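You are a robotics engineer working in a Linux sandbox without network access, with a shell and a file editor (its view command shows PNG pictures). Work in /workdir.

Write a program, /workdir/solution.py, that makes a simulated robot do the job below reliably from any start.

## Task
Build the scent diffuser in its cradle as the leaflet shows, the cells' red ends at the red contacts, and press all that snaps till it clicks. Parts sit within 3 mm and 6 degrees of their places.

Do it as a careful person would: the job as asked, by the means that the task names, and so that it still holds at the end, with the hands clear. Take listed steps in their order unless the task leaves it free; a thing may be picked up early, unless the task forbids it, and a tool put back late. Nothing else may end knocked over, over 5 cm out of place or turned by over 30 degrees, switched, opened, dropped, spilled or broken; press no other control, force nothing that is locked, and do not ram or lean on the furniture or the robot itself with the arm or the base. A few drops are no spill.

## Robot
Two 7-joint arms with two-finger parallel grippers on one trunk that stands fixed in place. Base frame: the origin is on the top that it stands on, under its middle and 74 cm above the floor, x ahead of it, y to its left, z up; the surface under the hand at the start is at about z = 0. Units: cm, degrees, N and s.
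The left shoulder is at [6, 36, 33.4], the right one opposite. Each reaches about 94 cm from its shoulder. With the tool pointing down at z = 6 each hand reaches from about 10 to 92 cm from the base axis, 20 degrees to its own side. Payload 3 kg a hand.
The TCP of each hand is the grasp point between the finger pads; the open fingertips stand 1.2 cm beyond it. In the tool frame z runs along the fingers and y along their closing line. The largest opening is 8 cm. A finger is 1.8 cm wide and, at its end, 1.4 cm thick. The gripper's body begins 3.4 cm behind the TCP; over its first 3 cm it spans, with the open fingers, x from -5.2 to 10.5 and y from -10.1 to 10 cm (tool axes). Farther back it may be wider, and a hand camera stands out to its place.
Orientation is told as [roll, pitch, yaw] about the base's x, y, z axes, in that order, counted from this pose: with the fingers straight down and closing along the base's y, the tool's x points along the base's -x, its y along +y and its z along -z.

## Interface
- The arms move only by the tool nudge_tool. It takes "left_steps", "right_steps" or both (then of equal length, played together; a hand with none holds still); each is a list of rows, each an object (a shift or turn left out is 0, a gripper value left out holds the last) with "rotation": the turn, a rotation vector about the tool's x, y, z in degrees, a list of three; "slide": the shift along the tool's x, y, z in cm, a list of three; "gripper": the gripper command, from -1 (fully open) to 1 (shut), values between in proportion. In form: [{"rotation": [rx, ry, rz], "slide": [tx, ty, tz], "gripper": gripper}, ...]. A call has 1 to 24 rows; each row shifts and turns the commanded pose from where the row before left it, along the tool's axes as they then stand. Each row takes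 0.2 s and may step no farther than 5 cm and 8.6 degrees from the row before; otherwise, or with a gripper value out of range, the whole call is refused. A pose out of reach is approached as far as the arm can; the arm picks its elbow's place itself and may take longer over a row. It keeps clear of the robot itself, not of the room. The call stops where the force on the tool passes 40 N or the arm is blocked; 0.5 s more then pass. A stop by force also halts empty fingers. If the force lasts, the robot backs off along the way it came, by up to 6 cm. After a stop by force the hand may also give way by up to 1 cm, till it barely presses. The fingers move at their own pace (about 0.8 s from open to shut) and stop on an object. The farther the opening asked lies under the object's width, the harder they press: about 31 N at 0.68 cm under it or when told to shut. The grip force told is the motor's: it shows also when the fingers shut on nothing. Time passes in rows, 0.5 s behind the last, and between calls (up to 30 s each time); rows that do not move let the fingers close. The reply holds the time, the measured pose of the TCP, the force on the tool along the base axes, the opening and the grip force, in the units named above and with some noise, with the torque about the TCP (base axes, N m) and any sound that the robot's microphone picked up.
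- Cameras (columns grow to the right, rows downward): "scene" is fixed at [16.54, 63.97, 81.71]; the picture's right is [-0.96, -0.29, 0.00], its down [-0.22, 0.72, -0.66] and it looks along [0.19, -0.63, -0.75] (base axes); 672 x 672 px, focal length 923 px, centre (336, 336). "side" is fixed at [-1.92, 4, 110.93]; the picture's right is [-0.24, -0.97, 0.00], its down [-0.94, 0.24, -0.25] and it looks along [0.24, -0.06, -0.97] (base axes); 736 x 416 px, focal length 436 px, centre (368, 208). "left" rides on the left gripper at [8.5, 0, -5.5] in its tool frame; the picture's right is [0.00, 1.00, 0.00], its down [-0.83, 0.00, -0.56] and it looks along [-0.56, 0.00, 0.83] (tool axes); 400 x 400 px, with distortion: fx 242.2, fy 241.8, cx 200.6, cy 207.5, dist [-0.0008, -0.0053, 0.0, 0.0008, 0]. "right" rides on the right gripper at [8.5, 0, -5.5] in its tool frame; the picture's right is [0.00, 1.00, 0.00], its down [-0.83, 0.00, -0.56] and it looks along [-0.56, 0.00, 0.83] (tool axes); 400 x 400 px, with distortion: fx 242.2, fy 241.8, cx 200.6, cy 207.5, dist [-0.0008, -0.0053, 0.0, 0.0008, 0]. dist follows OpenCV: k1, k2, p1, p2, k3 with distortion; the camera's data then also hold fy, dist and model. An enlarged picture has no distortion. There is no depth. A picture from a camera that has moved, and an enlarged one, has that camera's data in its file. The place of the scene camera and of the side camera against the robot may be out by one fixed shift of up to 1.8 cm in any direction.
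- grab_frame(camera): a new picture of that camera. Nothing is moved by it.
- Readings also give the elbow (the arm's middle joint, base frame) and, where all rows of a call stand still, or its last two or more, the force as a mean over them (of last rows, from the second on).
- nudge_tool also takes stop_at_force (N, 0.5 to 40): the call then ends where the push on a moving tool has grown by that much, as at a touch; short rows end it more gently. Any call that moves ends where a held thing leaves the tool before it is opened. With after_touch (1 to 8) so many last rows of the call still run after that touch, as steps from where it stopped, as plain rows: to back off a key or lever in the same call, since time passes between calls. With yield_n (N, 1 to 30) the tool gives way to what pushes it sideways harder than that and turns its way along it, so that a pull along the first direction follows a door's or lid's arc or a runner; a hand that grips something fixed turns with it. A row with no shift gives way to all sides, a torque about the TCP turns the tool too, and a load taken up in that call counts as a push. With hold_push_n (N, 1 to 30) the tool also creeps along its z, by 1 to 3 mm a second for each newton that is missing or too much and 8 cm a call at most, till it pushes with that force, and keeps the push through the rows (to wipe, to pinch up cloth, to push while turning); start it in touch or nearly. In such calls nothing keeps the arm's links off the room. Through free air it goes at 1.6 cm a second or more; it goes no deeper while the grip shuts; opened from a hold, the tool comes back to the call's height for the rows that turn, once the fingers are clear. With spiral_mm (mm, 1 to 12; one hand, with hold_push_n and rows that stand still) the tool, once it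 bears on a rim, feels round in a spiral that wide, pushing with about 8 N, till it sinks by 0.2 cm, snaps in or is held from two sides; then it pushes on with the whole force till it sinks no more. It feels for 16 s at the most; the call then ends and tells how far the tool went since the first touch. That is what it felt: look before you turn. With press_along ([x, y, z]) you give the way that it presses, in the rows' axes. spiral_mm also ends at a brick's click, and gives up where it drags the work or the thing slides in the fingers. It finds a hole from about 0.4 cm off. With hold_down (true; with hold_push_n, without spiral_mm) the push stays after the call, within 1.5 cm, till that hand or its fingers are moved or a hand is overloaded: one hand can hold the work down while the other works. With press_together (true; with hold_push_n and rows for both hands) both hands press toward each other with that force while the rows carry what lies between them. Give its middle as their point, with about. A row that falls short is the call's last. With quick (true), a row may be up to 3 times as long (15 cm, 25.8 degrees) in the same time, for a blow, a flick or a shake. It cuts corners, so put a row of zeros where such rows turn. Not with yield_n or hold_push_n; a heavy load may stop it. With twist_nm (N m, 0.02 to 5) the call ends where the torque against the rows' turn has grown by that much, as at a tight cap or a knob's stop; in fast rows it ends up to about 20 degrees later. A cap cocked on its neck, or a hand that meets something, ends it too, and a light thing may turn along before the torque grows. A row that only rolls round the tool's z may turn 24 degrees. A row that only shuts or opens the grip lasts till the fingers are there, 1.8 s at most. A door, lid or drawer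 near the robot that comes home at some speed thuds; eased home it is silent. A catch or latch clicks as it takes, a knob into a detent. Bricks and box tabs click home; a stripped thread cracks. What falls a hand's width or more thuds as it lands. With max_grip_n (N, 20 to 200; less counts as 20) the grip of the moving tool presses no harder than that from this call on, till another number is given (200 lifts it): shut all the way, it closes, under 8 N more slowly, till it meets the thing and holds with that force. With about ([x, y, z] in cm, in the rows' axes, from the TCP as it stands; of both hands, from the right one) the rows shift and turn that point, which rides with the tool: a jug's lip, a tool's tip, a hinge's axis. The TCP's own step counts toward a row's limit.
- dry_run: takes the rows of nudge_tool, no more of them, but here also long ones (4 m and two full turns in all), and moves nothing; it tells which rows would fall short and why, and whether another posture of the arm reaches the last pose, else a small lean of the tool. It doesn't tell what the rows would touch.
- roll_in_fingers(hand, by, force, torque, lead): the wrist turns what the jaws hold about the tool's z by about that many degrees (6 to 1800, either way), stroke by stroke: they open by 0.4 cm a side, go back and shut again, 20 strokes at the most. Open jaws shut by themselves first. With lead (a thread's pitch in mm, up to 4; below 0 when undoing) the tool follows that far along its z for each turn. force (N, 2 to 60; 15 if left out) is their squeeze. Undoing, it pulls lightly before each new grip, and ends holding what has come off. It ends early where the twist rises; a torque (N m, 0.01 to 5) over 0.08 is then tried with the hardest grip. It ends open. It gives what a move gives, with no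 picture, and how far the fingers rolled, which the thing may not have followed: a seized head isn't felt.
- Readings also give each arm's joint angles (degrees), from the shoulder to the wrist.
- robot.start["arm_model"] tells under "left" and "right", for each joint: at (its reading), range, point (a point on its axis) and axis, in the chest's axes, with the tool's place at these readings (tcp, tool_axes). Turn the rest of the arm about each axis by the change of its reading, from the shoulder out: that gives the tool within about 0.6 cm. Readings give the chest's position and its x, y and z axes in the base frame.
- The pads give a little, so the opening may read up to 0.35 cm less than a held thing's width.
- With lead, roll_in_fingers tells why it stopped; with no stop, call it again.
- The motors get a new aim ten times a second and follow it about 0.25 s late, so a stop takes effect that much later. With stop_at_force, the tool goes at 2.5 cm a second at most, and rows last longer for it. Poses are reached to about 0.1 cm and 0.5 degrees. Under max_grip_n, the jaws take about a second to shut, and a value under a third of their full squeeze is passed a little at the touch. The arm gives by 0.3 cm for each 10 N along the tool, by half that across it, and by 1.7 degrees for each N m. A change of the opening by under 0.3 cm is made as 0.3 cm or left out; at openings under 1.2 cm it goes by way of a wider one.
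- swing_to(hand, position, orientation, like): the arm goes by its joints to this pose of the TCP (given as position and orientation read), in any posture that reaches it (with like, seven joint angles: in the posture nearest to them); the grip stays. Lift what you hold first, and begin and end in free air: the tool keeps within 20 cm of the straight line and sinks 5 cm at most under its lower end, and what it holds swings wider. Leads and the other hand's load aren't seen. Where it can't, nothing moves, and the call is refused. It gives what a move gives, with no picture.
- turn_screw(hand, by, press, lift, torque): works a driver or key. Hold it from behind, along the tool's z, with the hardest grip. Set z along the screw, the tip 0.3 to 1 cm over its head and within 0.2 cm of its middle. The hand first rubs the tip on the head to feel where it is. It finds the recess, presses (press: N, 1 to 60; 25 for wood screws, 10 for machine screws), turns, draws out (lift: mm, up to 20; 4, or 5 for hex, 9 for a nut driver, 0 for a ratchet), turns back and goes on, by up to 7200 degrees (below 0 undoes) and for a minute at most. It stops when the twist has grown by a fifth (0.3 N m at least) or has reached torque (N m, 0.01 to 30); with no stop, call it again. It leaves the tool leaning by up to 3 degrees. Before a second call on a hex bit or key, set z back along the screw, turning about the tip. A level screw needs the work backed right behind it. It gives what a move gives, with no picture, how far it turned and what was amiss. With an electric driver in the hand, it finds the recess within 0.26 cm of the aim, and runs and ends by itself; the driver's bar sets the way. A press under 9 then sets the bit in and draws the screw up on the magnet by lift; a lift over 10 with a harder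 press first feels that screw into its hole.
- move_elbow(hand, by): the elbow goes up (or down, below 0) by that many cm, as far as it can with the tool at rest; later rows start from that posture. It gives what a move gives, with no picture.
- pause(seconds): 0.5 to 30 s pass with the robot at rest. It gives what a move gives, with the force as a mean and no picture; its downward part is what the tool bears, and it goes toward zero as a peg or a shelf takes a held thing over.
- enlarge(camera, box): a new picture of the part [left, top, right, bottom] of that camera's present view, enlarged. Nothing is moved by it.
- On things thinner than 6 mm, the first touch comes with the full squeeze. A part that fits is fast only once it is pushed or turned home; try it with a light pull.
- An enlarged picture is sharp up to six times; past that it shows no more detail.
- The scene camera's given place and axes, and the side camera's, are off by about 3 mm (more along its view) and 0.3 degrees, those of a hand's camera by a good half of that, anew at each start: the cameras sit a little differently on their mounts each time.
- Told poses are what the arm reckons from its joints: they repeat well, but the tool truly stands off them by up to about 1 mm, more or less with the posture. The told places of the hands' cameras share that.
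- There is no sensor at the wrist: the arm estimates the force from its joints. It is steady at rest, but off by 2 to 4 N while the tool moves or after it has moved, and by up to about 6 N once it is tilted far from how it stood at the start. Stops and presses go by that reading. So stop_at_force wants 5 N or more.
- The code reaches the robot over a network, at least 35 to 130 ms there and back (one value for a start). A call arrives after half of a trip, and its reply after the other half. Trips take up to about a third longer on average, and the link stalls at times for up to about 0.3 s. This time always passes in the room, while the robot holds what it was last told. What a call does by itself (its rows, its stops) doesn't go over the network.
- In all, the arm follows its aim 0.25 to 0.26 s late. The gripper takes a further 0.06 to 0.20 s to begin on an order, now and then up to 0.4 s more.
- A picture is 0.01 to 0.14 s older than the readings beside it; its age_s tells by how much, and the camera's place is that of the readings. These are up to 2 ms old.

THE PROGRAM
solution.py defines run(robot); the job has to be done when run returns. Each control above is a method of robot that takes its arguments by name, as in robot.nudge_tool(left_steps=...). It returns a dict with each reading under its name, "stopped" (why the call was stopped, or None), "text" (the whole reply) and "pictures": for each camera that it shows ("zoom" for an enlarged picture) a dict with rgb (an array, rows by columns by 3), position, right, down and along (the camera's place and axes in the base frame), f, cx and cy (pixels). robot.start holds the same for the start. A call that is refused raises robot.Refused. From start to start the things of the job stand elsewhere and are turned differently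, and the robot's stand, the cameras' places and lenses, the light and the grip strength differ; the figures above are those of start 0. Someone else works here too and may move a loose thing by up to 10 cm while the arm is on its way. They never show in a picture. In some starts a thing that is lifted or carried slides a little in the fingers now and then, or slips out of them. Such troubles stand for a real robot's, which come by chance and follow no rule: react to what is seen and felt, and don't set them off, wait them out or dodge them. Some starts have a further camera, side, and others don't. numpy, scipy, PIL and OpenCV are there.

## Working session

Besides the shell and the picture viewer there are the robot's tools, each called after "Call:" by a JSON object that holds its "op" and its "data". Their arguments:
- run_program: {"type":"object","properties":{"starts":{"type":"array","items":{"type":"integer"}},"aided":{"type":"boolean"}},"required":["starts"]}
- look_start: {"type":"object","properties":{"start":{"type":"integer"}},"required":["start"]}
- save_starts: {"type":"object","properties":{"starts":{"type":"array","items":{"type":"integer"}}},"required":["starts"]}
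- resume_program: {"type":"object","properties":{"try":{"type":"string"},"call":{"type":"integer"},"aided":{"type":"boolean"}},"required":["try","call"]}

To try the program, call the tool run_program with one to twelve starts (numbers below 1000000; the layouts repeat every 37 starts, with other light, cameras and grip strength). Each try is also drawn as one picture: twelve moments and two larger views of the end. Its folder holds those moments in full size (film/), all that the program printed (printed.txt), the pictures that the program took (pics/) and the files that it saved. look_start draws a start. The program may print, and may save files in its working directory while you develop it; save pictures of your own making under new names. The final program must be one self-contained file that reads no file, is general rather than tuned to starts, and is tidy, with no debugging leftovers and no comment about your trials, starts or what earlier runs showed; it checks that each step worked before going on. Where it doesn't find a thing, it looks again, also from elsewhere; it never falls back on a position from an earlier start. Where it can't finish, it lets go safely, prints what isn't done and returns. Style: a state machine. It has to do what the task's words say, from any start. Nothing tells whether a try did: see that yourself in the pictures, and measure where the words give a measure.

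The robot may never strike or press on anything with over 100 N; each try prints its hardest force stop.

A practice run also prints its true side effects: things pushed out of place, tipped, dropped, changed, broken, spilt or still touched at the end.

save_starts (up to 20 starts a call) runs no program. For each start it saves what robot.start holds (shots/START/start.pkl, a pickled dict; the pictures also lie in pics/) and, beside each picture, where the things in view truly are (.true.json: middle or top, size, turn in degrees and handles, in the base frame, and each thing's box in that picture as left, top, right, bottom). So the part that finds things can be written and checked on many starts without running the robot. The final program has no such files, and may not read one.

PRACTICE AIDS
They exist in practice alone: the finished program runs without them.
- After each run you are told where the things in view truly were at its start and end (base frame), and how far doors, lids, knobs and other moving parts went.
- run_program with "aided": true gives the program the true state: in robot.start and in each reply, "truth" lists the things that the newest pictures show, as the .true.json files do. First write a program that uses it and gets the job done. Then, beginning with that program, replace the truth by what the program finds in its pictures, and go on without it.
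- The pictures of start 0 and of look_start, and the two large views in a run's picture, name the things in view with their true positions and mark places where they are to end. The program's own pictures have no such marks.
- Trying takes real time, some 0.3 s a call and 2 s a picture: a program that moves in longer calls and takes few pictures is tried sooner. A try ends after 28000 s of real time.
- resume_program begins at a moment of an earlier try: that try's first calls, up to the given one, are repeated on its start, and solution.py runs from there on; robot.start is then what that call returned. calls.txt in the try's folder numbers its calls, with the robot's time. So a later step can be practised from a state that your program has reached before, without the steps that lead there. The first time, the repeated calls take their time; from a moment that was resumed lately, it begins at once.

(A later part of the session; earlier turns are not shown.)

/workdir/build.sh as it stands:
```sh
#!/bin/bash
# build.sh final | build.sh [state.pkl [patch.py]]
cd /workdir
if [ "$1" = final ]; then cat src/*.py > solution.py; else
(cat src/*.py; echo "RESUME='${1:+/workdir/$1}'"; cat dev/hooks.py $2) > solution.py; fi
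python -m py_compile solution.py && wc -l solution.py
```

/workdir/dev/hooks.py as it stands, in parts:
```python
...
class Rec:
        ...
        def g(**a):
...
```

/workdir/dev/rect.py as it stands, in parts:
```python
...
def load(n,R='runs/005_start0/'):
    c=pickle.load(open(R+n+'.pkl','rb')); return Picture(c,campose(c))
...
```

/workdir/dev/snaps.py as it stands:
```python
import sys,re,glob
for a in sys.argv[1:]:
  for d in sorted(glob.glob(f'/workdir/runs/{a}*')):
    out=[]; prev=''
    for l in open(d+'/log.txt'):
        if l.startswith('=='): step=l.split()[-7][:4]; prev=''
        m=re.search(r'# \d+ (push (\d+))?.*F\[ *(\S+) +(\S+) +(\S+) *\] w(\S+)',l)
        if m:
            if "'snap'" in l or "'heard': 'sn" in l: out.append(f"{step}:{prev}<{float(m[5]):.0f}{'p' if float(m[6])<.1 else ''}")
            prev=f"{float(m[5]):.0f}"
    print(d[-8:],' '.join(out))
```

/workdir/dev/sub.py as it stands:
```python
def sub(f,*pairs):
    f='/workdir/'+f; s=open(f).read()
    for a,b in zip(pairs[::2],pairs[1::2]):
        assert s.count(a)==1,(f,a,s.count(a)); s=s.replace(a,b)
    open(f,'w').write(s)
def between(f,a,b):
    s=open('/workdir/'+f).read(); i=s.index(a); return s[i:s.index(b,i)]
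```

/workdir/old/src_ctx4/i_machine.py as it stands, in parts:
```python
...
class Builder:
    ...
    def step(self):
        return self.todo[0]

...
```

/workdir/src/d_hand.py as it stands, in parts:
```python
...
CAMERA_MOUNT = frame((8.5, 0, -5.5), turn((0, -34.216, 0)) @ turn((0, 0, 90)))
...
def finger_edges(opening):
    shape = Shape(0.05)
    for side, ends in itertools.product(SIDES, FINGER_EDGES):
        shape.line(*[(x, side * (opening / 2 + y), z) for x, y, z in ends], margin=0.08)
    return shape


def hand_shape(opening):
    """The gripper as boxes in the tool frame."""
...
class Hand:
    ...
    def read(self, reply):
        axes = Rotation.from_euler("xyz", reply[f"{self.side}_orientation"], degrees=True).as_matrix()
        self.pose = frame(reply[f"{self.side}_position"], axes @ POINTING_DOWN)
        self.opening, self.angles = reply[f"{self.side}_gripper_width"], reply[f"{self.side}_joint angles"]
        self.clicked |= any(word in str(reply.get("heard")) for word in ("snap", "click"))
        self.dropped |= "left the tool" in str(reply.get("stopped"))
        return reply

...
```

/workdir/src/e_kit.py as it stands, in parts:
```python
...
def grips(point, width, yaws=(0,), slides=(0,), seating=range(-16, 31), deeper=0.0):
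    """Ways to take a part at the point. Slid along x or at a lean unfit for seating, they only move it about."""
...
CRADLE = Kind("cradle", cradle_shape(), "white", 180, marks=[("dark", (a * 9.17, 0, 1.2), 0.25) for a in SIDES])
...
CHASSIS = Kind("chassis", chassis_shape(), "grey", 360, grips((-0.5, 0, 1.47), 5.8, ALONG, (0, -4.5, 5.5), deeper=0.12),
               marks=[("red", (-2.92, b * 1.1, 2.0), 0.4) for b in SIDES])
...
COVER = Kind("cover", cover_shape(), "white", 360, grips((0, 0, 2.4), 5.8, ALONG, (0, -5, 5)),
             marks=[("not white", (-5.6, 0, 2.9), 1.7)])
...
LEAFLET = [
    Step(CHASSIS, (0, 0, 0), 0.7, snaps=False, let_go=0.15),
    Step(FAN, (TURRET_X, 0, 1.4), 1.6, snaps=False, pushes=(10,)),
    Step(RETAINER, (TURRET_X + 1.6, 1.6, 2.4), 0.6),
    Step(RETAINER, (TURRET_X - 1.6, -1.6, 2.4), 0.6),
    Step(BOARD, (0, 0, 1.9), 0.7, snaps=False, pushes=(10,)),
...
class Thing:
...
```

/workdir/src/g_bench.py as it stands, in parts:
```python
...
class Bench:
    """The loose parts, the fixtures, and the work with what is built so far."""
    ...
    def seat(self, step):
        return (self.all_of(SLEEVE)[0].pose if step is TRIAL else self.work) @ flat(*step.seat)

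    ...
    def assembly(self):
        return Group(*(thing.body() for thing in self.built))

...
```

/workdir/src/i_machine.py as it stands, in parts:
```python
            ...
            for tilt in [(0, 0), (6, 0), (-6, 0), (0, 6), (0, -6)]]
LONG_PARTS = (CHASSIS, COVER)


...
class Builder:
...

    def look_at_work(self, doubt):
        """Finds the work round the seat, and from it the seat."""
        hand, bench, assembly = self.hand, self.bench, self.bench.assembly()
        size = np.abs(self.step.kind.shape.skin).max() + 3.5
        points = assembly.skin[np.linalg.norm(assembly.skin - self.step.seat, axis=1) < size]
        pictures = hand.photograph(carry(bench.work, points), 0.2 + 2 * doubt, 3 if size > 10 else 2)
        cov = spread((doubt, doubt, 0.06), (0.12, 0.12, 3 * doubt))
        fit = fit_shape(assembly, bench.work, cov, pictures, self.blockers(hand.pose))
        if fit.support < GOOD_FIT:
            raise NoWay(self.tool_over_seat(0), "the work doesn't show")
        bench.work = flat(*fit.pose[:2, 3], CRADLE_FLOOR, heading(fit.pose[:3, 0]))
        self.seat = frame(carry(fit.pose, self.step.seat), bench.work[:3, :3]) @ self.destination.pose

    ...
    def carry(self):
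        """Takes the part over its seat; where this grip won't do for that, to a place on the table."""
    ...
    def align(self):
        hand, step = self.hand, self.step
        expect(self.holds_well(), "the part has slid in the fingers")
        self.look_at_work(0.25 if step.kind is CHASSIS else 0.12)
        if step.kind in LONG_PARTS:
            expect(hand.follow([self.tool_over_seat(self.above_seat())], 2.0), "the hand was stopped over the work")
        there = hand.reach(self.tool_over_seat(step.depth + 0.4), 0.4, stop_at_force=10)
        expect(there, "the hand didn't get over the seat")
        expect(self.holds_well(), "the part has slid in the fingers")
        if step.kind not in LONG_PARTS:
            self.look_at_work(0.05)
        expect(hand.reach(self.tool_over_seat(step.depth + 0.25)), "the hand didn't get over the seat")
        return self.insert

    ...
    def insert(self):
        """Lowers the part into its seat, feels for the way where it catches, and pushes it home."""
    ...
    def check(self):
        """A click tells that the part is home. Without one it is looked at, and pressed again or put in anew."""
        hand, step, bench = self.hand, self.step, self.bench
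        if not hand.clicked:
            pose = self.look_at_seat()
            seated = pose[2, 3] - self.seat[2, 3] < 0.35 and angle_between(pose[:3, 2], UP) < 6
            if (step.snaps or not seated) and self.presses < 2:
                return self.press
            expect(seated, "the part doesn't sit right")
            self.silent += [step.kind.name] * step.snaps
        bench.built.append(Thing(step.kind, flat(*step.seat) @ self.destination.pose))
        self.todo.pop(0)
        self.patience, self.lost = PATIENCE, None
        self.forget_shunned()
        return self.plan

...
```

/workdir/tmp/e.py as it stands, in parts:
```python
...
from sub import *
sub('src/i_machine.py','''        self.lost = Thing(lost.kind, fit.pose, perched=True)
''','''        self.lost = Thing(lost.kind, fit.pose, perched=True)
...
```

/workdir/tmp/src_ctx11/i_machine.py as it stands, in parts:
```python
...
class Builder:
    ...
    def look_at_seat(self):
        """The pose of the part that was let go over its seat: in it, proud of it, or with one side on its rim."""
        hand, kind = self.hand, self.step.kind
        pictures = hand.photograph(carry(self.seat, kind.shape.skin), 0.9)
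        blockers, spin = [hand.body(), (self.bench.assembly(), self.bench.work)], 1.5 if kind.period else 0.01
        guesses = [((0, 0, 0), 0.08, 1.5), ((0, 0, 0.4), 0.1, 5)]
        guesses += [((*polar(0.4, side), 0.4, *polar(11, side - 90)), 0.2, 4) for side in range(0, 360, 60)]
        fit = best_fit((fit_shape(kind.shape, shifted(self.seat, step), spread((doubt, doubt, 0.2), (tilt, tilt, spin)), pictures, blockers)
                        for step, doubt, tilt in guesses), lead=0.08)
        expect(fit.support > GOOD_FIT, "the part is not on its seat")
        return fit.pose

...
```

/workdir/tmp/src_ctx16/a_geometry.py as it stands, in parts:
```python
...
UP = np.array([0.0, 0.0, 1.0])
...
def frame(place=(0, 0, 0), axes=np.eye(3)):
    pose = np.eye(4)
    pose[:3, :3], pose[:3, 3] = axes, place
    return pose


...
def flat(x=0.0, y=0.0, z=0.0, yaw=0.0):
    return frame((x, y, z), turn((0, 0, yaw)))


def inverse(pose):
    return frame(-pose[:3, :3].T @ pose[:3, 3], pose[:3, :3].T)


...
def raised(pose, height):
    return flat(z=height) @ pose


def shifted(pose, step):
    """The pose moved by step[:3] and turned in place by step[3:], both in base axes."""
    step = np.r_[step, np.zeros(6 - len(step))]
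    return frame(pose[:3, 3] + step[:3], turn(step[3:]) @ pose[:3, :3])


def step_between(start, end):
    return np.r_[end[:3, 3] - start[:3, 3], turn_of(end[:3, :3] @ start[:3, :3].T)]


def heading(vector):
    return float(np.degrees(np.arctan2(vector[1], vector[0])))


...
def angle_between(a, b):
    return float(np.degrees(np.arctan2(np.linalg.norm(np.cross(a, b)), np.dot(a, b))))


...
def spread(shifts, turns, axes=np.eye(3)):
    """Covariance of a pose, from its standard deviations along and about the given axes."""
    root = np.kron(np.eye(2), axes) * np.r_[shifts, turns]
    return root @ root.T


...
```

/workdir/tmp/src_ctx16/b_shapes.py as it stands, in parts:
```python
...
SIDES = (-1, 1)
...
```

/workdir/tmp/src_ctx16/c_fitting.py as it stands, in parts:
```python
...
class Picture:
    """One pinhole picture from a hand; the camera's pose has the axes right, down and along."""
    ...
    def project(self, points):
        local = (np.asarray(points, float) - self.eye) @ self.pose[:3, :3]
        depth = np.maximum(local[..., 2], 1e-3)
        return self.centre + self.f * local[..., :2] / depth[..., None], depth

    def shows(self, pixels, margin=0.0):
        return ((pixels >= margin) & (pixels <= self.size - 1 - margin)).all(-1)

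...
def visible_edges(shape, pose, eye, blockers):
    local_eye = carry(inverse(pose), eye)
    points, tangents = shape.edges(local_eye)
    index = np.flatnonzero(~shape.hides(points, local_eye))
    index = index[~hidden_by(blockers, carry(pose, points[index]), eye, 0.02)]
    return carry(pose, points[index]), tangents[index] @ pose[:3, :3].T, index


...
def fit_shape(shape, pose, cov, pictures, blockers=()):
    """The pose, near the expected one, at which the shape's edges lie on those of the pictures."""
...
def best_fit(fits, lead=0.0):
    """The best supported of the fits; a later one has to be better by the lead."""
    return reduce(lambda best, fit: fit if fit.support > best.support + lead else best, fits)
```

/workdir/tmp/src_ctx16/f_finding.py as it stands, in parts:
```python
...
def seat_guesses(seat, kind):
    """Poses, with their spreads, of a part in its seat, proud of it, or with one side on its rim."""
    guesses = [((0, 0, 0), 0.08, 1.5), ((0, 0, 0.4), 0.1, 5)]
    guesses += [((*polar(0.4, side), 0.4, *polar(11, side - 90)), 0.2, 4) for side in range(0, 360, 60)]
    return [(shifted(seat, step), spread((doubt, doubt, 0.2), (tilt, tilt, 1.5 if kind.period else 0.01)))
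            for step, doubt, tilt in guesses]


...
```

```bash
cd /workdir && cat runs/066_start4006/pics/000_left.json; echo; cat > dev/t_4006.py <<'EOF'
import sys,json,pickle,glob
exec(''.join(open(f).read() for f in sorted(glob.glob('/workdir/src/*.py'))))
np.set_printoptions(precision=2,suppress=True,linewidth=200)
D=pickle.load(open('/workdir/runs/067_start4006/state_113.pkl','rb')); H=D['hands'][0]
def data(run,n):
    d=json.load(open(f'/workdir/runs/{run}_start4006/pics/{n:03d}_zoom.json')); d={k:np.array(v) if isinstance(v,list) else v for k,v in d.items()}
    d['rgb']=cv2.imread(f'/workdir/runs/{run}_start4006/pics/{n:03d}_zoom.png')[:,:,::-1].copy(); return d
def pic(run,n,mount,opening=8):
    d=data(run,n); axes=Rotation.from_matrix(np.c_[d["right"],d["down"],d["along"]]).as_matrix()
    tool=frame(d["position"]-H['camera_shift'],axes)@inverse(CAMERA_MOUNT)
    return Picture(d,tool@mount,(hand_shape(opening),tool))
M={}
for run in('066','067'):
    P=[pic(run,n,CAMERA_MOUNT) for n in(1,2)]; tool=P[0].hand[1]; along=tool[:3,:3]@CAMERA_MOUNT[:3,2]
    cov=spread([.1]*3,[.12]*3); cov[:3,:3]+=np.outer(along,along)*.04
    for w in (7.97,8.0,8.03):
        F=fit_shape(finger_edges(w),tool,cov,P); print(run,w,F.support,step_between(tool,F.pose))
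        if w==8: M[run]=inverse(F.pose)@tool@CAMERA_MOUNT
W=D['work']; print(W[:3,3],heading(W[:3,0]))
for n in(124,141,158,357):
    P=[pic('066',n+i,M['066']) for i in range(4)]
    for off in ((0,0,0),(.2,0,0),(0,.3,0),(0,-.3,0),(0,0,.2)):
      fits=[fit_shape(CHASSIS.shape,*g,P,[P[0].hand,(CRADLE.shape,raised(W,-.6))]) for g in seat_guesses(shifted(W,off),CHASSIS)[:2]]
      print(n,off,[(round(F.support,2),step_between(W,F.pose)) for F in fits])
EOF
python dev/t_4006.py
```

```text
{"position": [47.22, -5.36, 34.39], "right": [0.0004, 1.0, -0.0003], "down": [0.8267, -0.0001, 0.5627], "along": [0.5627, -0.0005, -0.8267], "f": 242.2, "cx": 200.6, "cy": 207.5, "fy": 241.8, "dist": [-0.0008, -0.0053, 0.0, 0.0008, 0], "model": "radial", "age_s": 0.076}
066 7.97 0.8895320892333984 [-0.07 -0.02  0.06  0.01 -0.    0.01]
066 8.0 0.8832783699035645 [-0.04 -0.02  0.05  0.01 -0.05  0.  ]
066 8.03 0.8627126216888428 [-0.02 -0.02  0.03  0.01 -0.08 -0.  ]
067 7.97 0.8874674439430237 [-0.06 -0.02  0.06  0.04 -0.   -0.02]
067 8.0 0.8816600441932678 [-0.04 -0.02  0.05  0.04 -0.05 -0.02]
067 8.03 0.8607990741729736 [-0.02 -0.02  0.03  0.04 -0.08 -0.02]
[ 29.62 -26.02   0.6 ] -90.1205134485312
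124 (0, 0, 0) [(0.3, array([ 0.04, -0.02, -0.21, -0.88, -0.01, -0.66])), (0.37, array([-0.11,  0.1 ,  0.34,  2.48,  0.34,  0.18]))]
124 (0.2, 0, 0) [(0.32, array([ 0.06,  0.02, -0.28,  0.22, -1.15, -0.39])), (0.37, array([-0.11,  0.1 ,  0.34,  2.49,  0.17,  0.18]))]
124 (0, 0.3, 0) [(0.41, array([-0.07,  0.46,  0.21,  0.28, -0.57, -0.31])), (0.41, array([-0.07,  0.49,  0.23,  0.65, -0.75, -0.2 ]))]
124 (0, -0.3, 0) [(0.33, array([-0.11, -0.26,  0.32,  2.33,  0.28,  0.16])), (0.32, array([-0.11, -0.31,  0.33,  2.32,  1.54,  0.18]))]
124 (0, 0, 0.2) [(0.37, array([-0.11,  0.1 ,  0.33,  2.45,  0.29,  0.18])), (0.33, array([-0.1 , -0.04,  0.36,  2.15, -2.23,  0.13]))]
141 (0, 0, 0) [(0.36, array([-0.1 , -0.  ,  0.33,  2.22,  0.63,  0.17])), (0.37, array([-0.1 ,  0.01,  0.32,  2.45,  0.07,  0.15]))]
141 (0.2, 0, 0) [(0.33, array([ 0.02,  0.1 , -0.13, -1.7 , -1.85, -0.78])), (0.33, array([-0.09, -0.06,  0.37,  2.1 , -3.03,  0.1 ]))]
141 (0, 0.3, 0) [(0.62, array([-0.1 ,  0.59,  0.37,  2.19, -0.12,  0.14])), (0.62, array([-0.1 ,  0.59,  0.38,  2.23, -0.12,  0.14]))]
141 (0, -0.3, 0) [(0.33, array([-0.1 , -0.27,  0.33,  2.11,  0.4 ,  0.15])), (0.31, array([-0.09, -0.26,  0.37,  2.09, -3.05,  0.11]))]
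141 (0, 0, 0.2) [(0.37, array([-0.1 ,  0.11,  0.34,  2.2 ,  0.24,  0.15])), (0.37, array([-0.1 ,  0.01,  0.32,  2.42,  0.41,  0.16]))]
158 (0, 0, 0) [(0.35, array([-0.04,  0.15,  0.19, -1.09, -0.25, -0.58])), (0.37, array([-0.08,  0.06,  0.36,  2.37,  0.16,  0.16]))]
158 (0.2, 0, 0) [(0.33, array([ 0.05,  0.04, -0.13, -1.87, -2.02, -0.8 ])), (0.37, array([-0.08,  0.06,  0.36,  2.37,  0.47,  0.16]))]
158 (0, 0.3, 0) [(0.57, array([-0.08,  0.53,  0.38,  2.12, -0.07,  0.15])), (0.61, array([-0.08,  0.55,  0.4 ,  2.24, -0.08,  0.15]))]
158 (0, -0.3, 0) [(0.33, array([-0.08, -0.26,  0.33,  1.92,  0.73,  0.1 ])), (0.33, array([-0.07, -0.26,  0.36,  2.07, -0.85,  0.14]))]
158 (0, 0, 0.2) [(0.39, array([-0.08,  0.2 ,  0.39,  2.02,  0.05,  0.17])), (0.35, array([-0.07,  0.06,  0.39,  2.21, -1.86,  0.12]))]
357 (0, 0, 0) [(0.37, array([-0.05,  0.06,  0.38,  2.01,  0.45,  0.15])), (0.38, array([-0.05,  0.08,  0.37,  2.24,  0.46,  0.15]))]
357 (0.2, 0, 0) [(0.32, array([ 0.08,  0.12, -0.08, -0.76, -0.97, -0.71])), (0.37, array([-0.04,  0.08,  0.38,  2.25, -2.1 ,  0.1 ]))]
357 (0, 0.3, 0) [(0.42, array([-0.01,  0.47,  0.24,  0.54, -0.67, -0.27])), (0.42, array([-0.05,  0.51,  0.39,  2.4 , -0.03,  0.14]))]
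357 (0, -0.3, 0) [(0.34, array([-0.05, -0.23,  0.35,  2.23,  0.69,  0.14])), (0.34, array([-0.05, -0.21,  0.36,  2.27,  1.44,  0.15]))]
357 (0, 0, 0.2) [(0.35, array([-0.04, -0.05,  0.37,  2.03, -1.36,  0.1 ])), (0.39, array([-0.05,  0.1 ,  0.37,  2.5 , -0.22,  0.13]))]
```

```bash
cd /workdir && sed -n '/^def cradle_shape/,/^def rack/p' src/b_shapes.py; sed -n '/^def best_fit/,/^def seat_guesses/p' src/c_fitting.py | head -30; sed -n '/^class Fit/,/^def /p' src/c_fitting.py | head -30; python - <<'EOF'
s=open('/workdir/dev/t_4006.py').read().split("for n in(124")[0].replace("print(run,w,F.support,step_between(tool,F.pose))","pass")
open('/workdir/dev/t_4006b.py','w').write(s+'''
B=Bench(); A=B.assembly()
held=inverse(CHASSIS.grips[0].pose)
ims=[]
for run,ns in (('066',(98,100,101,102,103)),('066',(333,334,335,336,337,338))):
    P=[pic(run,n,M[run],5.7) for n in ns]; tool=P[0].hand[1]
    bl=[P[0].hand,(CHASSIS.shape,tool@held)]
    for off in np.arange(-.9,1,.15):
        F=fit_shape(A,W@flat(-off),spread((.25,.25,.06),(.12,.12,.75)),P,bl); print(round(off,2),round(F.support,2),F.count,step_between(W,F.pose))
    row=[]
    for p in P:
        im=np.clip(p.rgb[:,:,::-1]*1.3,0,255).astype(np.uint8).copy(); u=p.project(visible_edges(A,W,p.eye,bl)[0])[0]
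        for q in u[p.shows(u)]: cv2.circle(im,(int(q[0]),int(q[1])),2,(0,255,255),-1)
        row.append(cv2.resize(im,(260,260)))
    ims.append(np.hstack(row+[0*row[0]]*(6-len(row))))
cv2.imwrite('/workdir/tmp/v.png',np.vstack(ims))
''')
EOF
python dev/t_4006b.py
```

```text
def cradle_shape():
    shape = Shape().box(both(9.55), both(3.645), (0, 0.58), posts=False)
    for a in SIDES:
        shape.box((a * 9.55, a * 11.65), both(1.18), (0, 0.35), posts=False)
        shape.block((a * 10.2, a * 11.1), both(0.45), (0, 0.6))
        for x, y in [((8.82, 9.52), both(3.585)), ((5.58, 8.76), (2.936, 3.636)), ((5.58, 8.76), (-3.636, -2.936))]:
            shape.box((a * x[0], a * x[1]), y, (0.6, 1.06))
            shape.box((a * (x[0] + 0.15), a * (x[1] - 0.15)), (y[0] + 0.15, y[1] - 0.15), (1.06, 1.29),
                      foot=False, posts=False)
    return shape


def rack_shape():
def best_fit(fits, lead=0.0):
    """The best supported of the fits; a later one has to be better by the lead."""
    return reduce(lambda best, fit: fit if fit.support > best.support + lead else best, fits)


class Fit:
    pose: np.ndarray
    cov: np.ndarray
    support: float = 0.0
    count: int = 0

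    def evidence(self):
        """For comparing poses that show different edges: each counts for the fit where it is seen, else against it."""
        return self.count * (self.support - 0.3)


@dataclass
class Crossings:
    """For each visible edge point: the picture's edges across it, in cm, and how a step of the pose moves it."""
    offsets: np.ndarray
    strengths: np.ndarray
    levers: np.ndarray
    pixel: np.ndarray
    index: np.ndarray

    def agreement(self, steps, blur):
        width = np.maximum(blur, 1.1 * self.pixel).astype(np.float32)[:, None, None]
        moved = (self.levers @ steps.T).astype(np.float32)[:, None, :]
        miss = (self.offsets[:, :, None] - moved) / width
        return self.strengths[:, :, None] * np.exp(-0.5 * np.minimum(miss * miss, 50))


def visible_edges(shape, pose, eye, blockers):
[ 29.62 -26.02   0.6 ] -90.1205134485312
-0.9 0.59 444 [-0.06 -0.78 -0.02 -0.01 -0.08  0.14]
-0.75 0.59 443 [-0.06 -0.78 -0.02 -0.01 -0.09  0.14]
-0.6 0.59 446 [-0.06 -0.62 -0.02  0.04 -0.07  0.1 ]
-0.45 0.71 439 [-0.06 -0.02 -0.02  0.   -0.07  0.12]
-0.3 0.71 439 [-0.06 -0.02 -0.02  0.   -0.07  0.12]
-0.15 0.71 439 [-0.06 -0.02 -0.02  0.   -0.07  0.12]
0.0 0.71 439 [-0.06 -0.02 -0.02  0.   -0.07  0.12]
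0.15 0.71 439 [-0.06 -0.02 -0.02  0.01 -0.07  0.12]
0.3 0.71 439 [-0.06 -0.02 -0.02  0.01 -0.07  0.12]
0.45 0.71 439 [-0.06 -0.02 -0.02  0.01 -0.07  0.12]
0.6 0.71 439 [-0.06 -0.02 -0.02  0.01 -0.08  0.12]
0.75 0.57 417 [-0.06  0.78 -0.02  0.01 -0.07  0.12]
0.9 0.58 433 [-0.05  0.42 -0.01 -0.02 -0.09  0.14]
-0.9 0.39 220 [-0.03 -0.56 -0.01 -0.03 -0.01  0.09]
-0.75 0.37 220 [-0.11 -0.74 -0.09  0.04  0.02  0.09]
-0.6 0.68 209 [-0.03  0.02 -0.    0.08 -0.05  0.03]
-0.45 0.68 209 [-0.03  0.02 -0.    0.08 -0.05  0.03]
-0.3 0.68 209 [-0.03  0.02 -0.    0.08 -0.05  0.02]
-0.15 0.68 209 [-0.03  0.02 -0.    0.08 -0.05  0.03]
0.0 0.68 209 [-0.03  0.02 -0.    0.08 -0.05  0.02]
0.15 0.68 209 [-0.03  0.02 -0.    0.08 -0.05  0.02]
0.3 0.68 209 [-0.03  0.02 -0.    0.08 -0.05  0.02]
0.45 0.68 209 [-0.03  0.02 -0.    0.08 -0.05  0.02]
0.6 0.68 209 [-0.03  0.02 -0.    0.08 -0.05  0.02]
0.75 0.37 217 [-0.08  0.71 -0.06  0.01  0.03 -0.01]
0.9 0.38 218 [ 0.01  0.7   0.03 -0.11 -0.07  0.21]
```

View /workdir/tmp/v.png

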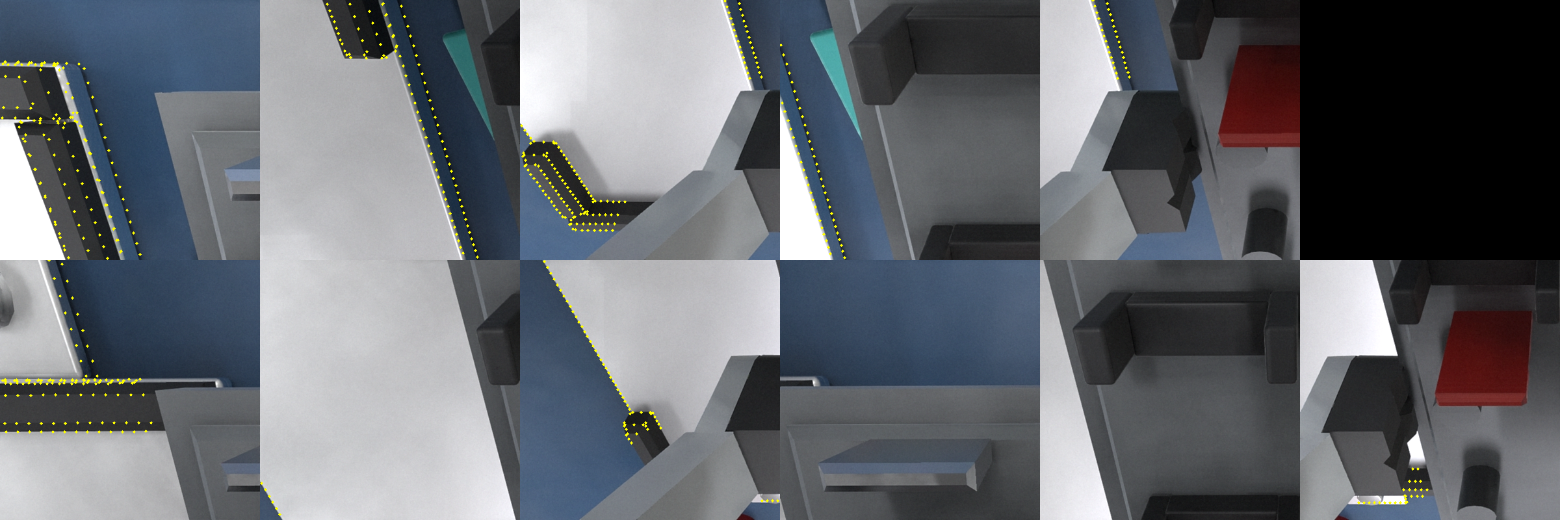

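```bash
cd /workdir && python - <<'EOF'
import sys; sys.path.insert(0,'dev')
from sub import sub
import glob
f=[g for g in glob.glob('src/*.py') if 'def seat_guesses' in open(g).read()][0]
sub(f,'''    """Poses, with their spreads, of a part in its seat, proud of it, or with one side on its rim."""''',
'''    """Poses, with their spreads, of a part in its seat, proud of it, or with one side or end on its rim."""''',
'''for side in range(0, 360, 60)]
    return [(shifted(seat''','''for side in range(0, 360, 60)]
    guesses += [((*(0.6 * side * seat[:2, 0]), 0.4), 0.2, 3) for side in SIDES]
    return [(shifted(seat''')
sub('src/i_machine.py','''    def look_at_work(self, doubt):
        """Finds the work round the seat, and from it the seat."""''','''    def look_at_work(self, doubt, guesses=NEARBY):
        """Finds the work round the seat, and from it the seat."""''',
'''        cov = spread((doubt, doubt, 0.06), (0.12, 0.12, 3 * doubt))
        fit = fit_shape(assembly, bench.work, cov, pictures, self.blockers(hand.pose))
''','''        cov, blockers = spread((doubt, doubt, 0.06), (0.12, 0.12, 3 * doubt)), self.blockers(hand.pose)
        fit = best_fit((fit_shape(assembly, bench.work @ flat(doubt * x, doubt * y), cov, pictures, blockers)
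                        for x, y in guesses), lead=0.05)
''','''            self.look_at_work(0.05)
''','''            self.look_at_work(0.05, NEARBY[:1])
''','''LONG_PARTS = (CHASSIS, COVER)
''','''NEARBY = [(0, 0), (3, 0), (-3, 0), (0, 3), (0, -3), (6, 0), (-6, 0)]   # guesses at the work, in units of the doubt
LONG_PARTS = (CHASSIS, COVER)
''','''            seated = pose[2, 3] - self.seat[2, 3] < 0.35 and angle_between(pose[:3, 2], UP) < 6
''','''            proud = (carry(pose, step.kind.shape.skin) - carry(self.seat, step.kind.shape.skin))[:, 2]
            seated = proud.mean() < 0.35 and proud.max() < 0.5 and angle_between(pose[:3, 2], UP) < 6
''')
EOF
cat > dev/t_work.py <<'EOF'
import sys,json,pickle,glob,time
exec(''.join(open(f).read() for f in sorted(glob.glob('/workdir/src/*.py'))))
np.set_printoptions(precision=2,suppress=True,linewidth=200)
K={k.name:k for k in list(globals().values()) if isinstance(k,Kind)}
def unpack(d): return Picture(dict(d,rgb=cv2.imdecode(d["rgb"],1)),d["pose"],(hand_shape(d["opening"]),d["tool"]))
fs=[f for a in sys.argv[1:] for f in sorted(glob.glob(f'/workdir/runs/{a}*/f*_align_work.pkl'))]; T=[]; n=0; gaps=[]
for f in fs:
    pose,cov,Fp,Fs,P,bl,built=pickle.load(open(f,'rb')); doubt=cov[0,0]**.5
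    if doubt<.1: continue
    P=[unpack(p) for p in P]
    if not P: continue
    B=Bench(); B.built=[Thing(K[a],p) for a,p in built]; A=B.assembly(); kind=LEAFLET[len(built)-1].kind
    blockers=[P[0].hand,(kind.shape,bl[1][1])]; t0=time.process_time()
    fits=[fit_shape(A,pose@flat(doubt*x,doubt*y),cov,P,blockers) for x,y in NEARBY]; T.append(time.process_time()-t0)
    F=best_fit(fits,.05); far=[g.support-fits[0].support for g in fits if np.linalg.norm(g.pose[:3,3]-fits[0].pose[:3,3])>.15]
    gaps.append(max(far,default=-1))
    if F is not fits[0] or gaps[-1]>-.03: print(f[14:],np.array([g.support for g in fits]),step_between(fits[0].pose,F.pose),round(gaps[-1],2),flush=True)
print(len(T),np.mean(T),np.max(T),np.percentile(gaps,[50,90,99]))
EOF
ls runs/06*/f*_align_work.pkl | wc -l; timeout 570 python dev/t_work.py 060_start300 061 067
```

```text
312
061_start3001/f065_cover_align_work.pkl [0.46 0.44 0.46 0.46 0.42 0.27 0.29] [0. 0. 0. 0. 0. 0.] -0.03
061_start3005/f158_sleeve_align_work.pkl [0.43 0.43 0.41 0.43 0.44 0.28 0.22] [0. 0. 0. 0. 0. 0.] -0.03
```

```bash
cd /workdir && tail -42 tmp/t_plan16.txt | cut -c1-200; pgrep -f t_plan; timeout 500 python dev/t_work.py 067
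```

```text
37 []
3034 (30,-6) 23s 
112 (30,-46) 20s cap:r6/30dn-2,0,0>2
2000 (25,4) 52s 
1002 (30,-46) 33s hatc:r7/30dn-2,8,0>2
3001 (30,-6) 23s 
3039 (30,-36) 20s 
117 (30,-16) 34s 
118 (30,-6) 34s 
3005 (30,14) 29s 
83 (30,-6) 38s 
4006 (30,-26) 47s 
85 (30,-6) 35s 
123 (29,14) 38s 
3010 (29,4) 33s 
2012 (29,-6) 31s 
89 (30,-6) 42s 
90 (25,-1) 55s 
91 (30,-6) 49s 
92 (29,4) 30s 
3016 (29,-6) 30s 
2018 (29,-36) 23s chas:EARLY-fan-r3/46d~,l1>2
1020 (30,14) 51s cell:WAYEARLY-cup-l0~,l0~,r0>1
96 (30,4) 42s 
97 (29,4) 37s cell:l8/31dn0,0,0.3>2
135 (30,4) 38s 
3022 (30,4) 43s 
1025 (30,-36) 44s 
138 (24,-1) 52s 
4024 (24,9) 95s reta:l2/8dn-3,0,0BRUSH[60. 35.]>2
103 (29,14) 45s 
141 (25,-1) 44s 
3028 (30,9) 32s 
13254
13263
13264
8 3.2412710987500004 5.226322578 [-0.14 -0.09 -0.09]
```

```bash
cd /workdir && python - <<'EOF'
import sys; sys.path.insert(0,'dev')
from sub import sub
sub('src/i_machine.py','''    def look_at_work(self, doubt, guesses=NEARBY):
''','''    def look_at_work(self, doubt):
''','''        fit = best_fit((fit_shape(assembly, bench.work @ flat(doubt * x, doubt * y), cov, pictures, blockers)
                        for x, y in guesses), lead=0.05)
''','''        guesses = [bench.work @ flat(*shift) for shift in CRADLE_GUESSES] if self.step.kind is CHASSIS else [bench.work]
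        fit = best_fit((fit_shape(assembly, guess, cov, pictures, blockers) for guess in guesses), lead=0.03)
''','''            self.look_at_work(0.05, NEARBY[:1])
''','''            self.look_at_work(0.05)
''','''NEARBY = [(0, 0), (3, 0), (-3, 0), (0, 3), (0, -3), (6, 0), (-6, 0)]   # guesses at the work, in units of the doubt
''','''CRADLE_GUESSES = [(0, 0), (0.7, 0), (-0.7, 0), (0, 0.7), (0, -0.7), (1.4, 0), (-1.4, 0)]   # its edges look alike
''')
EOF
sleep 120; tail -6 tmp/t_plan16.txt | cut -c1-200; pgrep -f t_plan; cat dev/p_first.py; ./build.sh "" dev/p_first.py; awk 'length>120{print FILENAME": "FNR}' src/*.py
```

```text
3028 (30,9) 32s 
2030 (29,14) 39s 
107 (30,-6) 36s 
1033 (29,4) 37s 
109 (29,4) 27s 
110 (29,-26) 19s 
def patch(b):
    real=b.plan
    def plan():
        return b.finish if len(b.todo)<=13 else real()
    b.plan=plan
2572 solution.py
```

Call:
{"op": "run_program", "data": {"starts": [4024,1027,102,4006], "aided": true}}

```text
start 4024: the program ran to its end; ended at 350 s after 317 calls; force stops 0; side effects: none; picture: runs/075_start4024/film.png
truly, at the start (base frame, cm): diffuser chassis middle [33.1, 49.1, 1.6], turned 36.0 degrees; small fan middle [16.8, 2.4, 0.5], turned 179.0 degrees; circuit board middle [39.6, 33.5, 1.4], turned -103.0 degrees; filter pad middle [13.2, -25.2, 0.5], turned -117.0 degrees; scented tube bundle middle [27.5, -25.1, 3.4], turned 118.0 degrees; fan retainer middle [60.2, 35.0, 0.5], turned 139.0 degrees; fan retainer middle [38.8, 17.5, 0.5], turned 81.0 degrees; battery cell middle [40.2, 11.8, 0.7], turned -169.0 degrees; battery cell middle [35.6, 26.9, 0.7], turned 147.0 degrees; diffuser cover middle [17.2, -10.0, 1.7], turned 147.0 degrees; battery hatch middle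 [19.4, 32.8, 0.8], turned -39.0 degrees; speed knob middle [36.8, -7.7, 0.8], turned 176.0 degrees; green key cap middle [34.4, 18.7, 0.6], turned 168.0 degrees; red key cap middle [33.2, 13.9, 0.6], turned 121.0 degrees; turret cup middle [32.7, -1.7, 1.7], turned -94.0 degrees; clear sleeve middle [49.5, -26.6, 2.8], turned -155.0 degrees
truly, at the end (base frame, cm): diffuser chassis middle [24.5, 9.0, 2.2], turned -90.0 degrees; small fan middle [24.6, 3.5, 2.6], turned -90.0 degrees; circuit board middle [39.6, 33.5, 1.4], turned -103.0 degrees; fan retainer middle [22.9, 5.1, 3.6], turned 44.0 degrees; fan retainer middle [26.1, 1.9, 3.6], turned 81.0 degrees; battery cell middle [40.2, 11.8, 0.7], turned -169.0 degrees; battery cell middle [35.6, 26.9, 0.7], turned 147.0 degrees; diffuser cover middle [17.2, -10.0, 1.7], turned 147.0 degrees; battery hatch middle [19.4, 32.8, 0.8], turned -39.0 degrees; speed knob middle [36.8, -7.7, 0.8], turned 176.0 degrees; turret cup middle [32.7, -1.7, 1.7], turned -94.0 degrees; vent cap middle [36.5, -13.9, 1.0], turned -112.0 degrees; parts tray middle [32.0, 71.5, 1.2], turned -90.0 degrees
Not done: circuit board, cell, cell, cover, battery hatch, red key cap, green key cap, speed knob, filter pad, turret cup, tube bundle, clear sleeve, vent cap

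start 1027: the program ran to its end; ended at 297 s after 280 calls; force stops 0; side effects: none; picture: runs/075_start1027/film.png
truly, at the start (base frame, cm): diffuser chassis middle [33.1, 49.2, 1.6], turned 37.0 degrees; small fan middle [16.8, 2.4, 0.5], turned 179.0 degrees; circuit board middle [39.6, 33.6, 1.4], turned -103.0 degrees; filter pad middle [13.2, -25.2, 0.5], turned -117.0 degrees; scented tube bundle middle [27.5, -25.1, 3.4], turned 118.0 degrees; fan retainer middle [60.2, 35.0, 0.5], turned 139.0 degrees; fan retainer middle [38.8, 17.5, 0.5], turned 81.0 degrees; battery cell middle [40.2, 11.9, 0.7], turned -169.0 degrees; battery cell middle [35.6, 26.9, 0.7], turned 147.0 degrees; diffuser cover middle [17.2, -10.0, 1.7], turned 147.0 degrees; battery hatch middle [19.4, 32.8, 0.8], turned -39.0 degrees; speed knob middle [36.8, -7.7, 0.8], turned 176.0 degrees; green key cap middle [34.4, 18.7, 0.6], turned 168.0 degrees; red key cap middle [33.2, 13.9, 0.6], turned 121.0 degrees; turret cup middle [32.7, -1.7, 1.7], turned -94.0 degrees; clear sleeve middle [49.5, -26.6, 2.8], turned -155.0 degrees
truly, at the end (base frame, cm): diffuser chassis middle [24.5, 9.0, 2.2], turned -90.0 degrees; small fan middle [24.6, 3.5, 2.6], turned -90.0 degrees; circuit board middle [39.6, 33.6, 1.4], turned -103.0 degrees; filter pad middle [13.2, -25.2, 0.5], turned -117.0 degrees; scented tube bundle middle [27.5, -25.1, 3.4], turned 118.0 degrees; fan retainer middle [22.9, 5.1, 3.6], turned 44.0 degrees; fan retainer middle [26.1, 1.9, 3.6], turned 81.0 degrees; battery cell middle [40.2, 11.9, 0.7], turned -169.0 degrees; battery cell middle [35.6, 26.9, 0.7], turned 147.0 degrees; diffuser cover middle [17.2, -10.0, 1.7],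 turned 147.0 degrees; battery hatch middle [19.4, 32.8, 0.8], turned -39.0 degrees; speed knob middle [36.8, -7.7, 0.8], turned 176.0 degrees; green key cap middle [34.4, 18.7, 0.6], turned 168.0 degrees; red key cap middle [33.2, 13.9, 0.6], turned 121.0 degrees; turret cup middle [32.7, -1.7, 1.7], turned -94.0 degrees; clear sleeve middle [49.5, -26.6, 2.8], turned -155.0 degrees
Not done: circuit board, cell, cell, cover, battery hatch, red key cap, green key cap, speed knob, filter pad, turret cup, tube bundle, clear sleeve, vent cap

start 102: the program ran to its end; ended at 472 s after 406 calls; force stops 0; side effects: none; picture: runs/075_start102/film.png
truly, at the start (base frame, cm): diffuser chassis middle [33.1, 49.1, 1.6], turned 36.0 degrees; small fan middle [16.8, 2.4, 0.5], turned 179.0 degrees; circuit board middle [39.6, 33.5, 1.4], turned -103.0 degrees; filter pad middle [13.2, -25.2, 0.5], turned -117.0 degrees; scented tube bundle middle [27.5, -25.1, 3.4], turned 118.0 degrees; fan retainer middle [60.2, 35.0, 0.5], turned 139.0 degrees; fan retainer middle [38.8, 17.5, 0.5], turned 81.0 degrees; battery cell middle [40.2, 11.8, 0.7], turned -169.0 degrees; battery cell middle [35.6, 26.9, 0.7], turned 147.0 degrees; diffuser cover middle [17.2, -10.0, 1.7], turned 147.0 degrees; battery hatch middle [19.4, 32.8, 0.8], turned -39.0 degrees; speed knob middle [36.8, -7.7, 0.8], turned 176.0 degrees; green key cap middle [34.4, 18.7, 0.6], turned 168.0 degrees; red key cap middle [33.2, 13.9, 0.6], turned 121.0 degrees; turret cup middle [32.7, -1.7, 1.7], turned -94.0 degrees; clear sleeve middle [49.5, -26.6, 2.8], turned -155.0 degrees
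truly, at the end (base frame, cm): diffuser chassis middle [24.5, 9.0, 2.2], turned -90.0 degrees; small fan middle [24.6, 3.5, 2.6], turned -90.0 degrees; circuit board middle [39.6, 33.5, 1.4], turned -103.0 degrees; filter pad middle [13.2, -25.2, 0.5], turned -117.0 degrees; scented tube bundle middle [27.5, -25.1, 3.4], turned 118.0 degrees; fan retainer middle [22.9, 5.1, 3.6], turned 43.0 degrees; fan retainer middle [26.1, 1.9, 3.6], turned 81.0 degrees; battery cell middle [40.2, 11.8, 0.7], turned -169.0 degrees; battery cell middle [35.6, 26.9, 0.7], turned 147.0 degrees; diffuser cover middle [17.2, -10.0, 1.7], turned 147.0 degrees; battery hatch middle [19.4, 32.8, 0.8], turned -39.0 degrees; speed knob middle [36.8, -7.7, 0.8], turned 176.0 degrees; green key cap middle [34.4, 18.7, 0.6], turned 168.0 degrees; turret cup middle [32.7, -1.7, 1.7], turned -94.0 degrees; clear sleeve middle [49.5, -26.6, 2.8], turned -155.0 degrees; vent cap middle [36.5, -13.9, 1.0], turned -112.0 degrees
Not done: circuit board, cell, cell, cover, battery hatch, red key cap, green key cap, speed knob, filter pad, turret cup, tube bundle, clear sleeve, vent cap

start 4006: the program ran to its end; ended at 285 s after 282 calls; force stops 0; side effects: none; picture: runs/075_start4006/film.png
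truly, at the start (base frame, cm): diffuser chassis middle [19.3, 5.2, 1.6], turned -55.0 degrees; small fan middle [46.7, 16.3, 0.5], turned -97.0 degrees; circuit board middle [49.5, 6.2, 1.4], turned -125.0 degrees; filter pad middle [50.4, -44.9, 0.5], turned 61.0 degrees; scented tube bundle middle [43.3, -58.2, 3.4], turned 96.0 degrees; fan retainer middle [19.0, -19.7, 0.5], turned -44.0 degrees; fan retainer middle [53.9, -35.6, 0.5], turned -157.0 degrees; battery cell middle [34.7, -7.9, 0.7], turned -118.0 degrees; battery cell middle [41.8, -4.3, 0.7], turned -6.0 degrees; diffuser cover middle [23.3, -56.2, 1.7], turned 126.0 degrees; battery hatch middle [37.3, -21.7, 0.8], turned -167.0 degrees; speed knob middle [48.8, -61.3, 0.8], turned 2.0 degrees; green key cap middle [20.2, -28.5, 0.6], turned 106.0 degrees; red key cap middle [27.2, -40.1, 0.6], turned -6.0 degrees; turret cup middle [29.6, -74.4, 1.7], turned 123.0 degrees; clear sleeve middle [50.0, -21.4, 2.8], turned -89.0 degrees
truly, at the end (base frame, cm): diffuser chassis middle [29.6, -26.0, 2.2], turned -90.0 degrees; small fan middle [29.6, -31.5, 2.6], turned -1.0 degrees; circuit board middle [49.5, 6.2, 1.4], turned -125.0 degrees; filter pad middle [50.4, -44.9, 0.5], turned 61.0 degrees; scented tube bundle middle [43.3, -58.2, 3.4], turned 96.0 degrees; fan retainer middle [31.2, -33.1, 3.6], turned -62.0 degrees; fan retainer middle [28.0, -29.9, 3.6], turned 39.0 degrees; battery cell middle [34.7, -7.9, 0.7], turned -118.0 degrees; battery cell middle [41.8, -4.3, 0.7], turned -6.0 degrees; diffuser cover middle [23.3, -56.2, 1.7], turned 126.0 degrees; battery hatch middle [37.3, -21.7, 0.8], turned -167.0 degrees; speed knob middle [48.8, -61.3, 0.8], turned 2.0 degrees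; green key cap middle [20.2, -28.5, 0.6], turned 106.0 degrees; red key cap middle [27.2, -40.1, 0.6], turned -6.0 degrees; turret cup middle [29.6, -74.4, 1.7], turned 123.0 degrees; clear sleeve middle [50.0, -21.4, 2.8], turned -89.0 degrees
Not done: circuit board, cell, cell, cover, battery hatch, red key cap, green key cap, speed knob, filter pad, turret cup, tube bundle, clear sleeve, vent cap
```

```bash
cd /workdir && python dev/snaps.py 075; grep -h "!!\|push 2[48]\|push 30\|chassis_align_work\|chassis_check" runs/075_*/log.txt | cut -c1-170; grep -h "~" runs/075_start102/log.txt | cut -c1-170
```

```text
start102 reta:9<14 reta:9<14
tart1027 reta:16<21 reta:17<21
tart4006 reta:21<24 reta:13<22
tart4024 reta:17<21 reta:22<26
  !! approach: the chassis is not where it was call 59 t 77 (array([32.64, 48.97, 10.02]), 8.0, [-57.5, -10.3, 39.5, 173.6, 25.0, 15.8, -6.4])
    010_chassis_align_work s0.72 n518 p6 d[ 0.13  0.01 -0.01  0.05 -0.01 -0.1 ]
    012_chassis_check_seat s0.59 n1442 p4 d[-0.02 -0.01  0.05  0.17  0.15 -0.12]
    006_chassis_align_work s0.72 n492 p6 d[-0.15 -0.2  -0.09  0.03 -0.12  0.  ]
    008_chassis_check_seat s0.62 n1397 p4 d[ 0.02  0.02  0.08  0.02 -0.13 -0.14]
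    006_chassis_align_work s0.62 n245 p6 d[-0.16 -0.39 -0.01  0.23 -0.01 -0.8 ]
    008_chassis_check_seat s0.61 n1417 p4 d[-0.08 -0.01  0.05 -0.03 -0.09  0.16]
     # 219 push 24  {'heard': 'snap'} F[-4.2 11.7 23.9] w1.05 off[ 0.05 -0.03 -0.14]
    009_chassis_align_work s0.72 n483 p6 d[ 0.07  0.04 -0.02  0.01  0.01 -0.03]
    011_chassis_check_seat s0.60 n1393 p4 d[-0.03 -0.09 -0.01  0.07  0.1  -0.03]
     # 307 push 24  {'heard': 'snap'} F[-2.5  6.  25.7] w1.08 off[ 0.04 -0.03 -0.01]
     ~ moved #56 approach chassis [33.1 49.1  1.6] y36.0 t0 -> [31.7 49.1  1.6] y37.0 t0
     ~ moved #57 approach chassis [31.7 49.1  1.6] y37.0 t0 -> [27.4 48.8  1.6] y37.0 t0
     ~ moved #59 approach chassis [27.4 48.8  1.6] y37.0 t0 -> [26.7 48.8  1.6] y37.0 t0
     ~ moved #60 recover chassis [26.7 48.8  1.6] y37.0 t0 -> [24.5 48.7  1.6] y36.0 t0
     ~ moved #155 grasp chassis [24.5 48.7  1.6] y36.0 t0 -> [24.4 47.2  1.7] y20.0 t1
     ~ moved #366 grasp fan retainer [60.2 35.   0.5] y139.0 t0 -> [57.2 35.7  0.5] y133.0 t0
```

```bash
cd /workdir && ./build.sh final && cp solution.py tmp/solution_final_076.py && awk 'length>120{print FNR}' solution.py; python -m pyflakes solution.py 2>&1 | head
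```

```text
2418 solution.py
python3.13: No module named pyflakes
```

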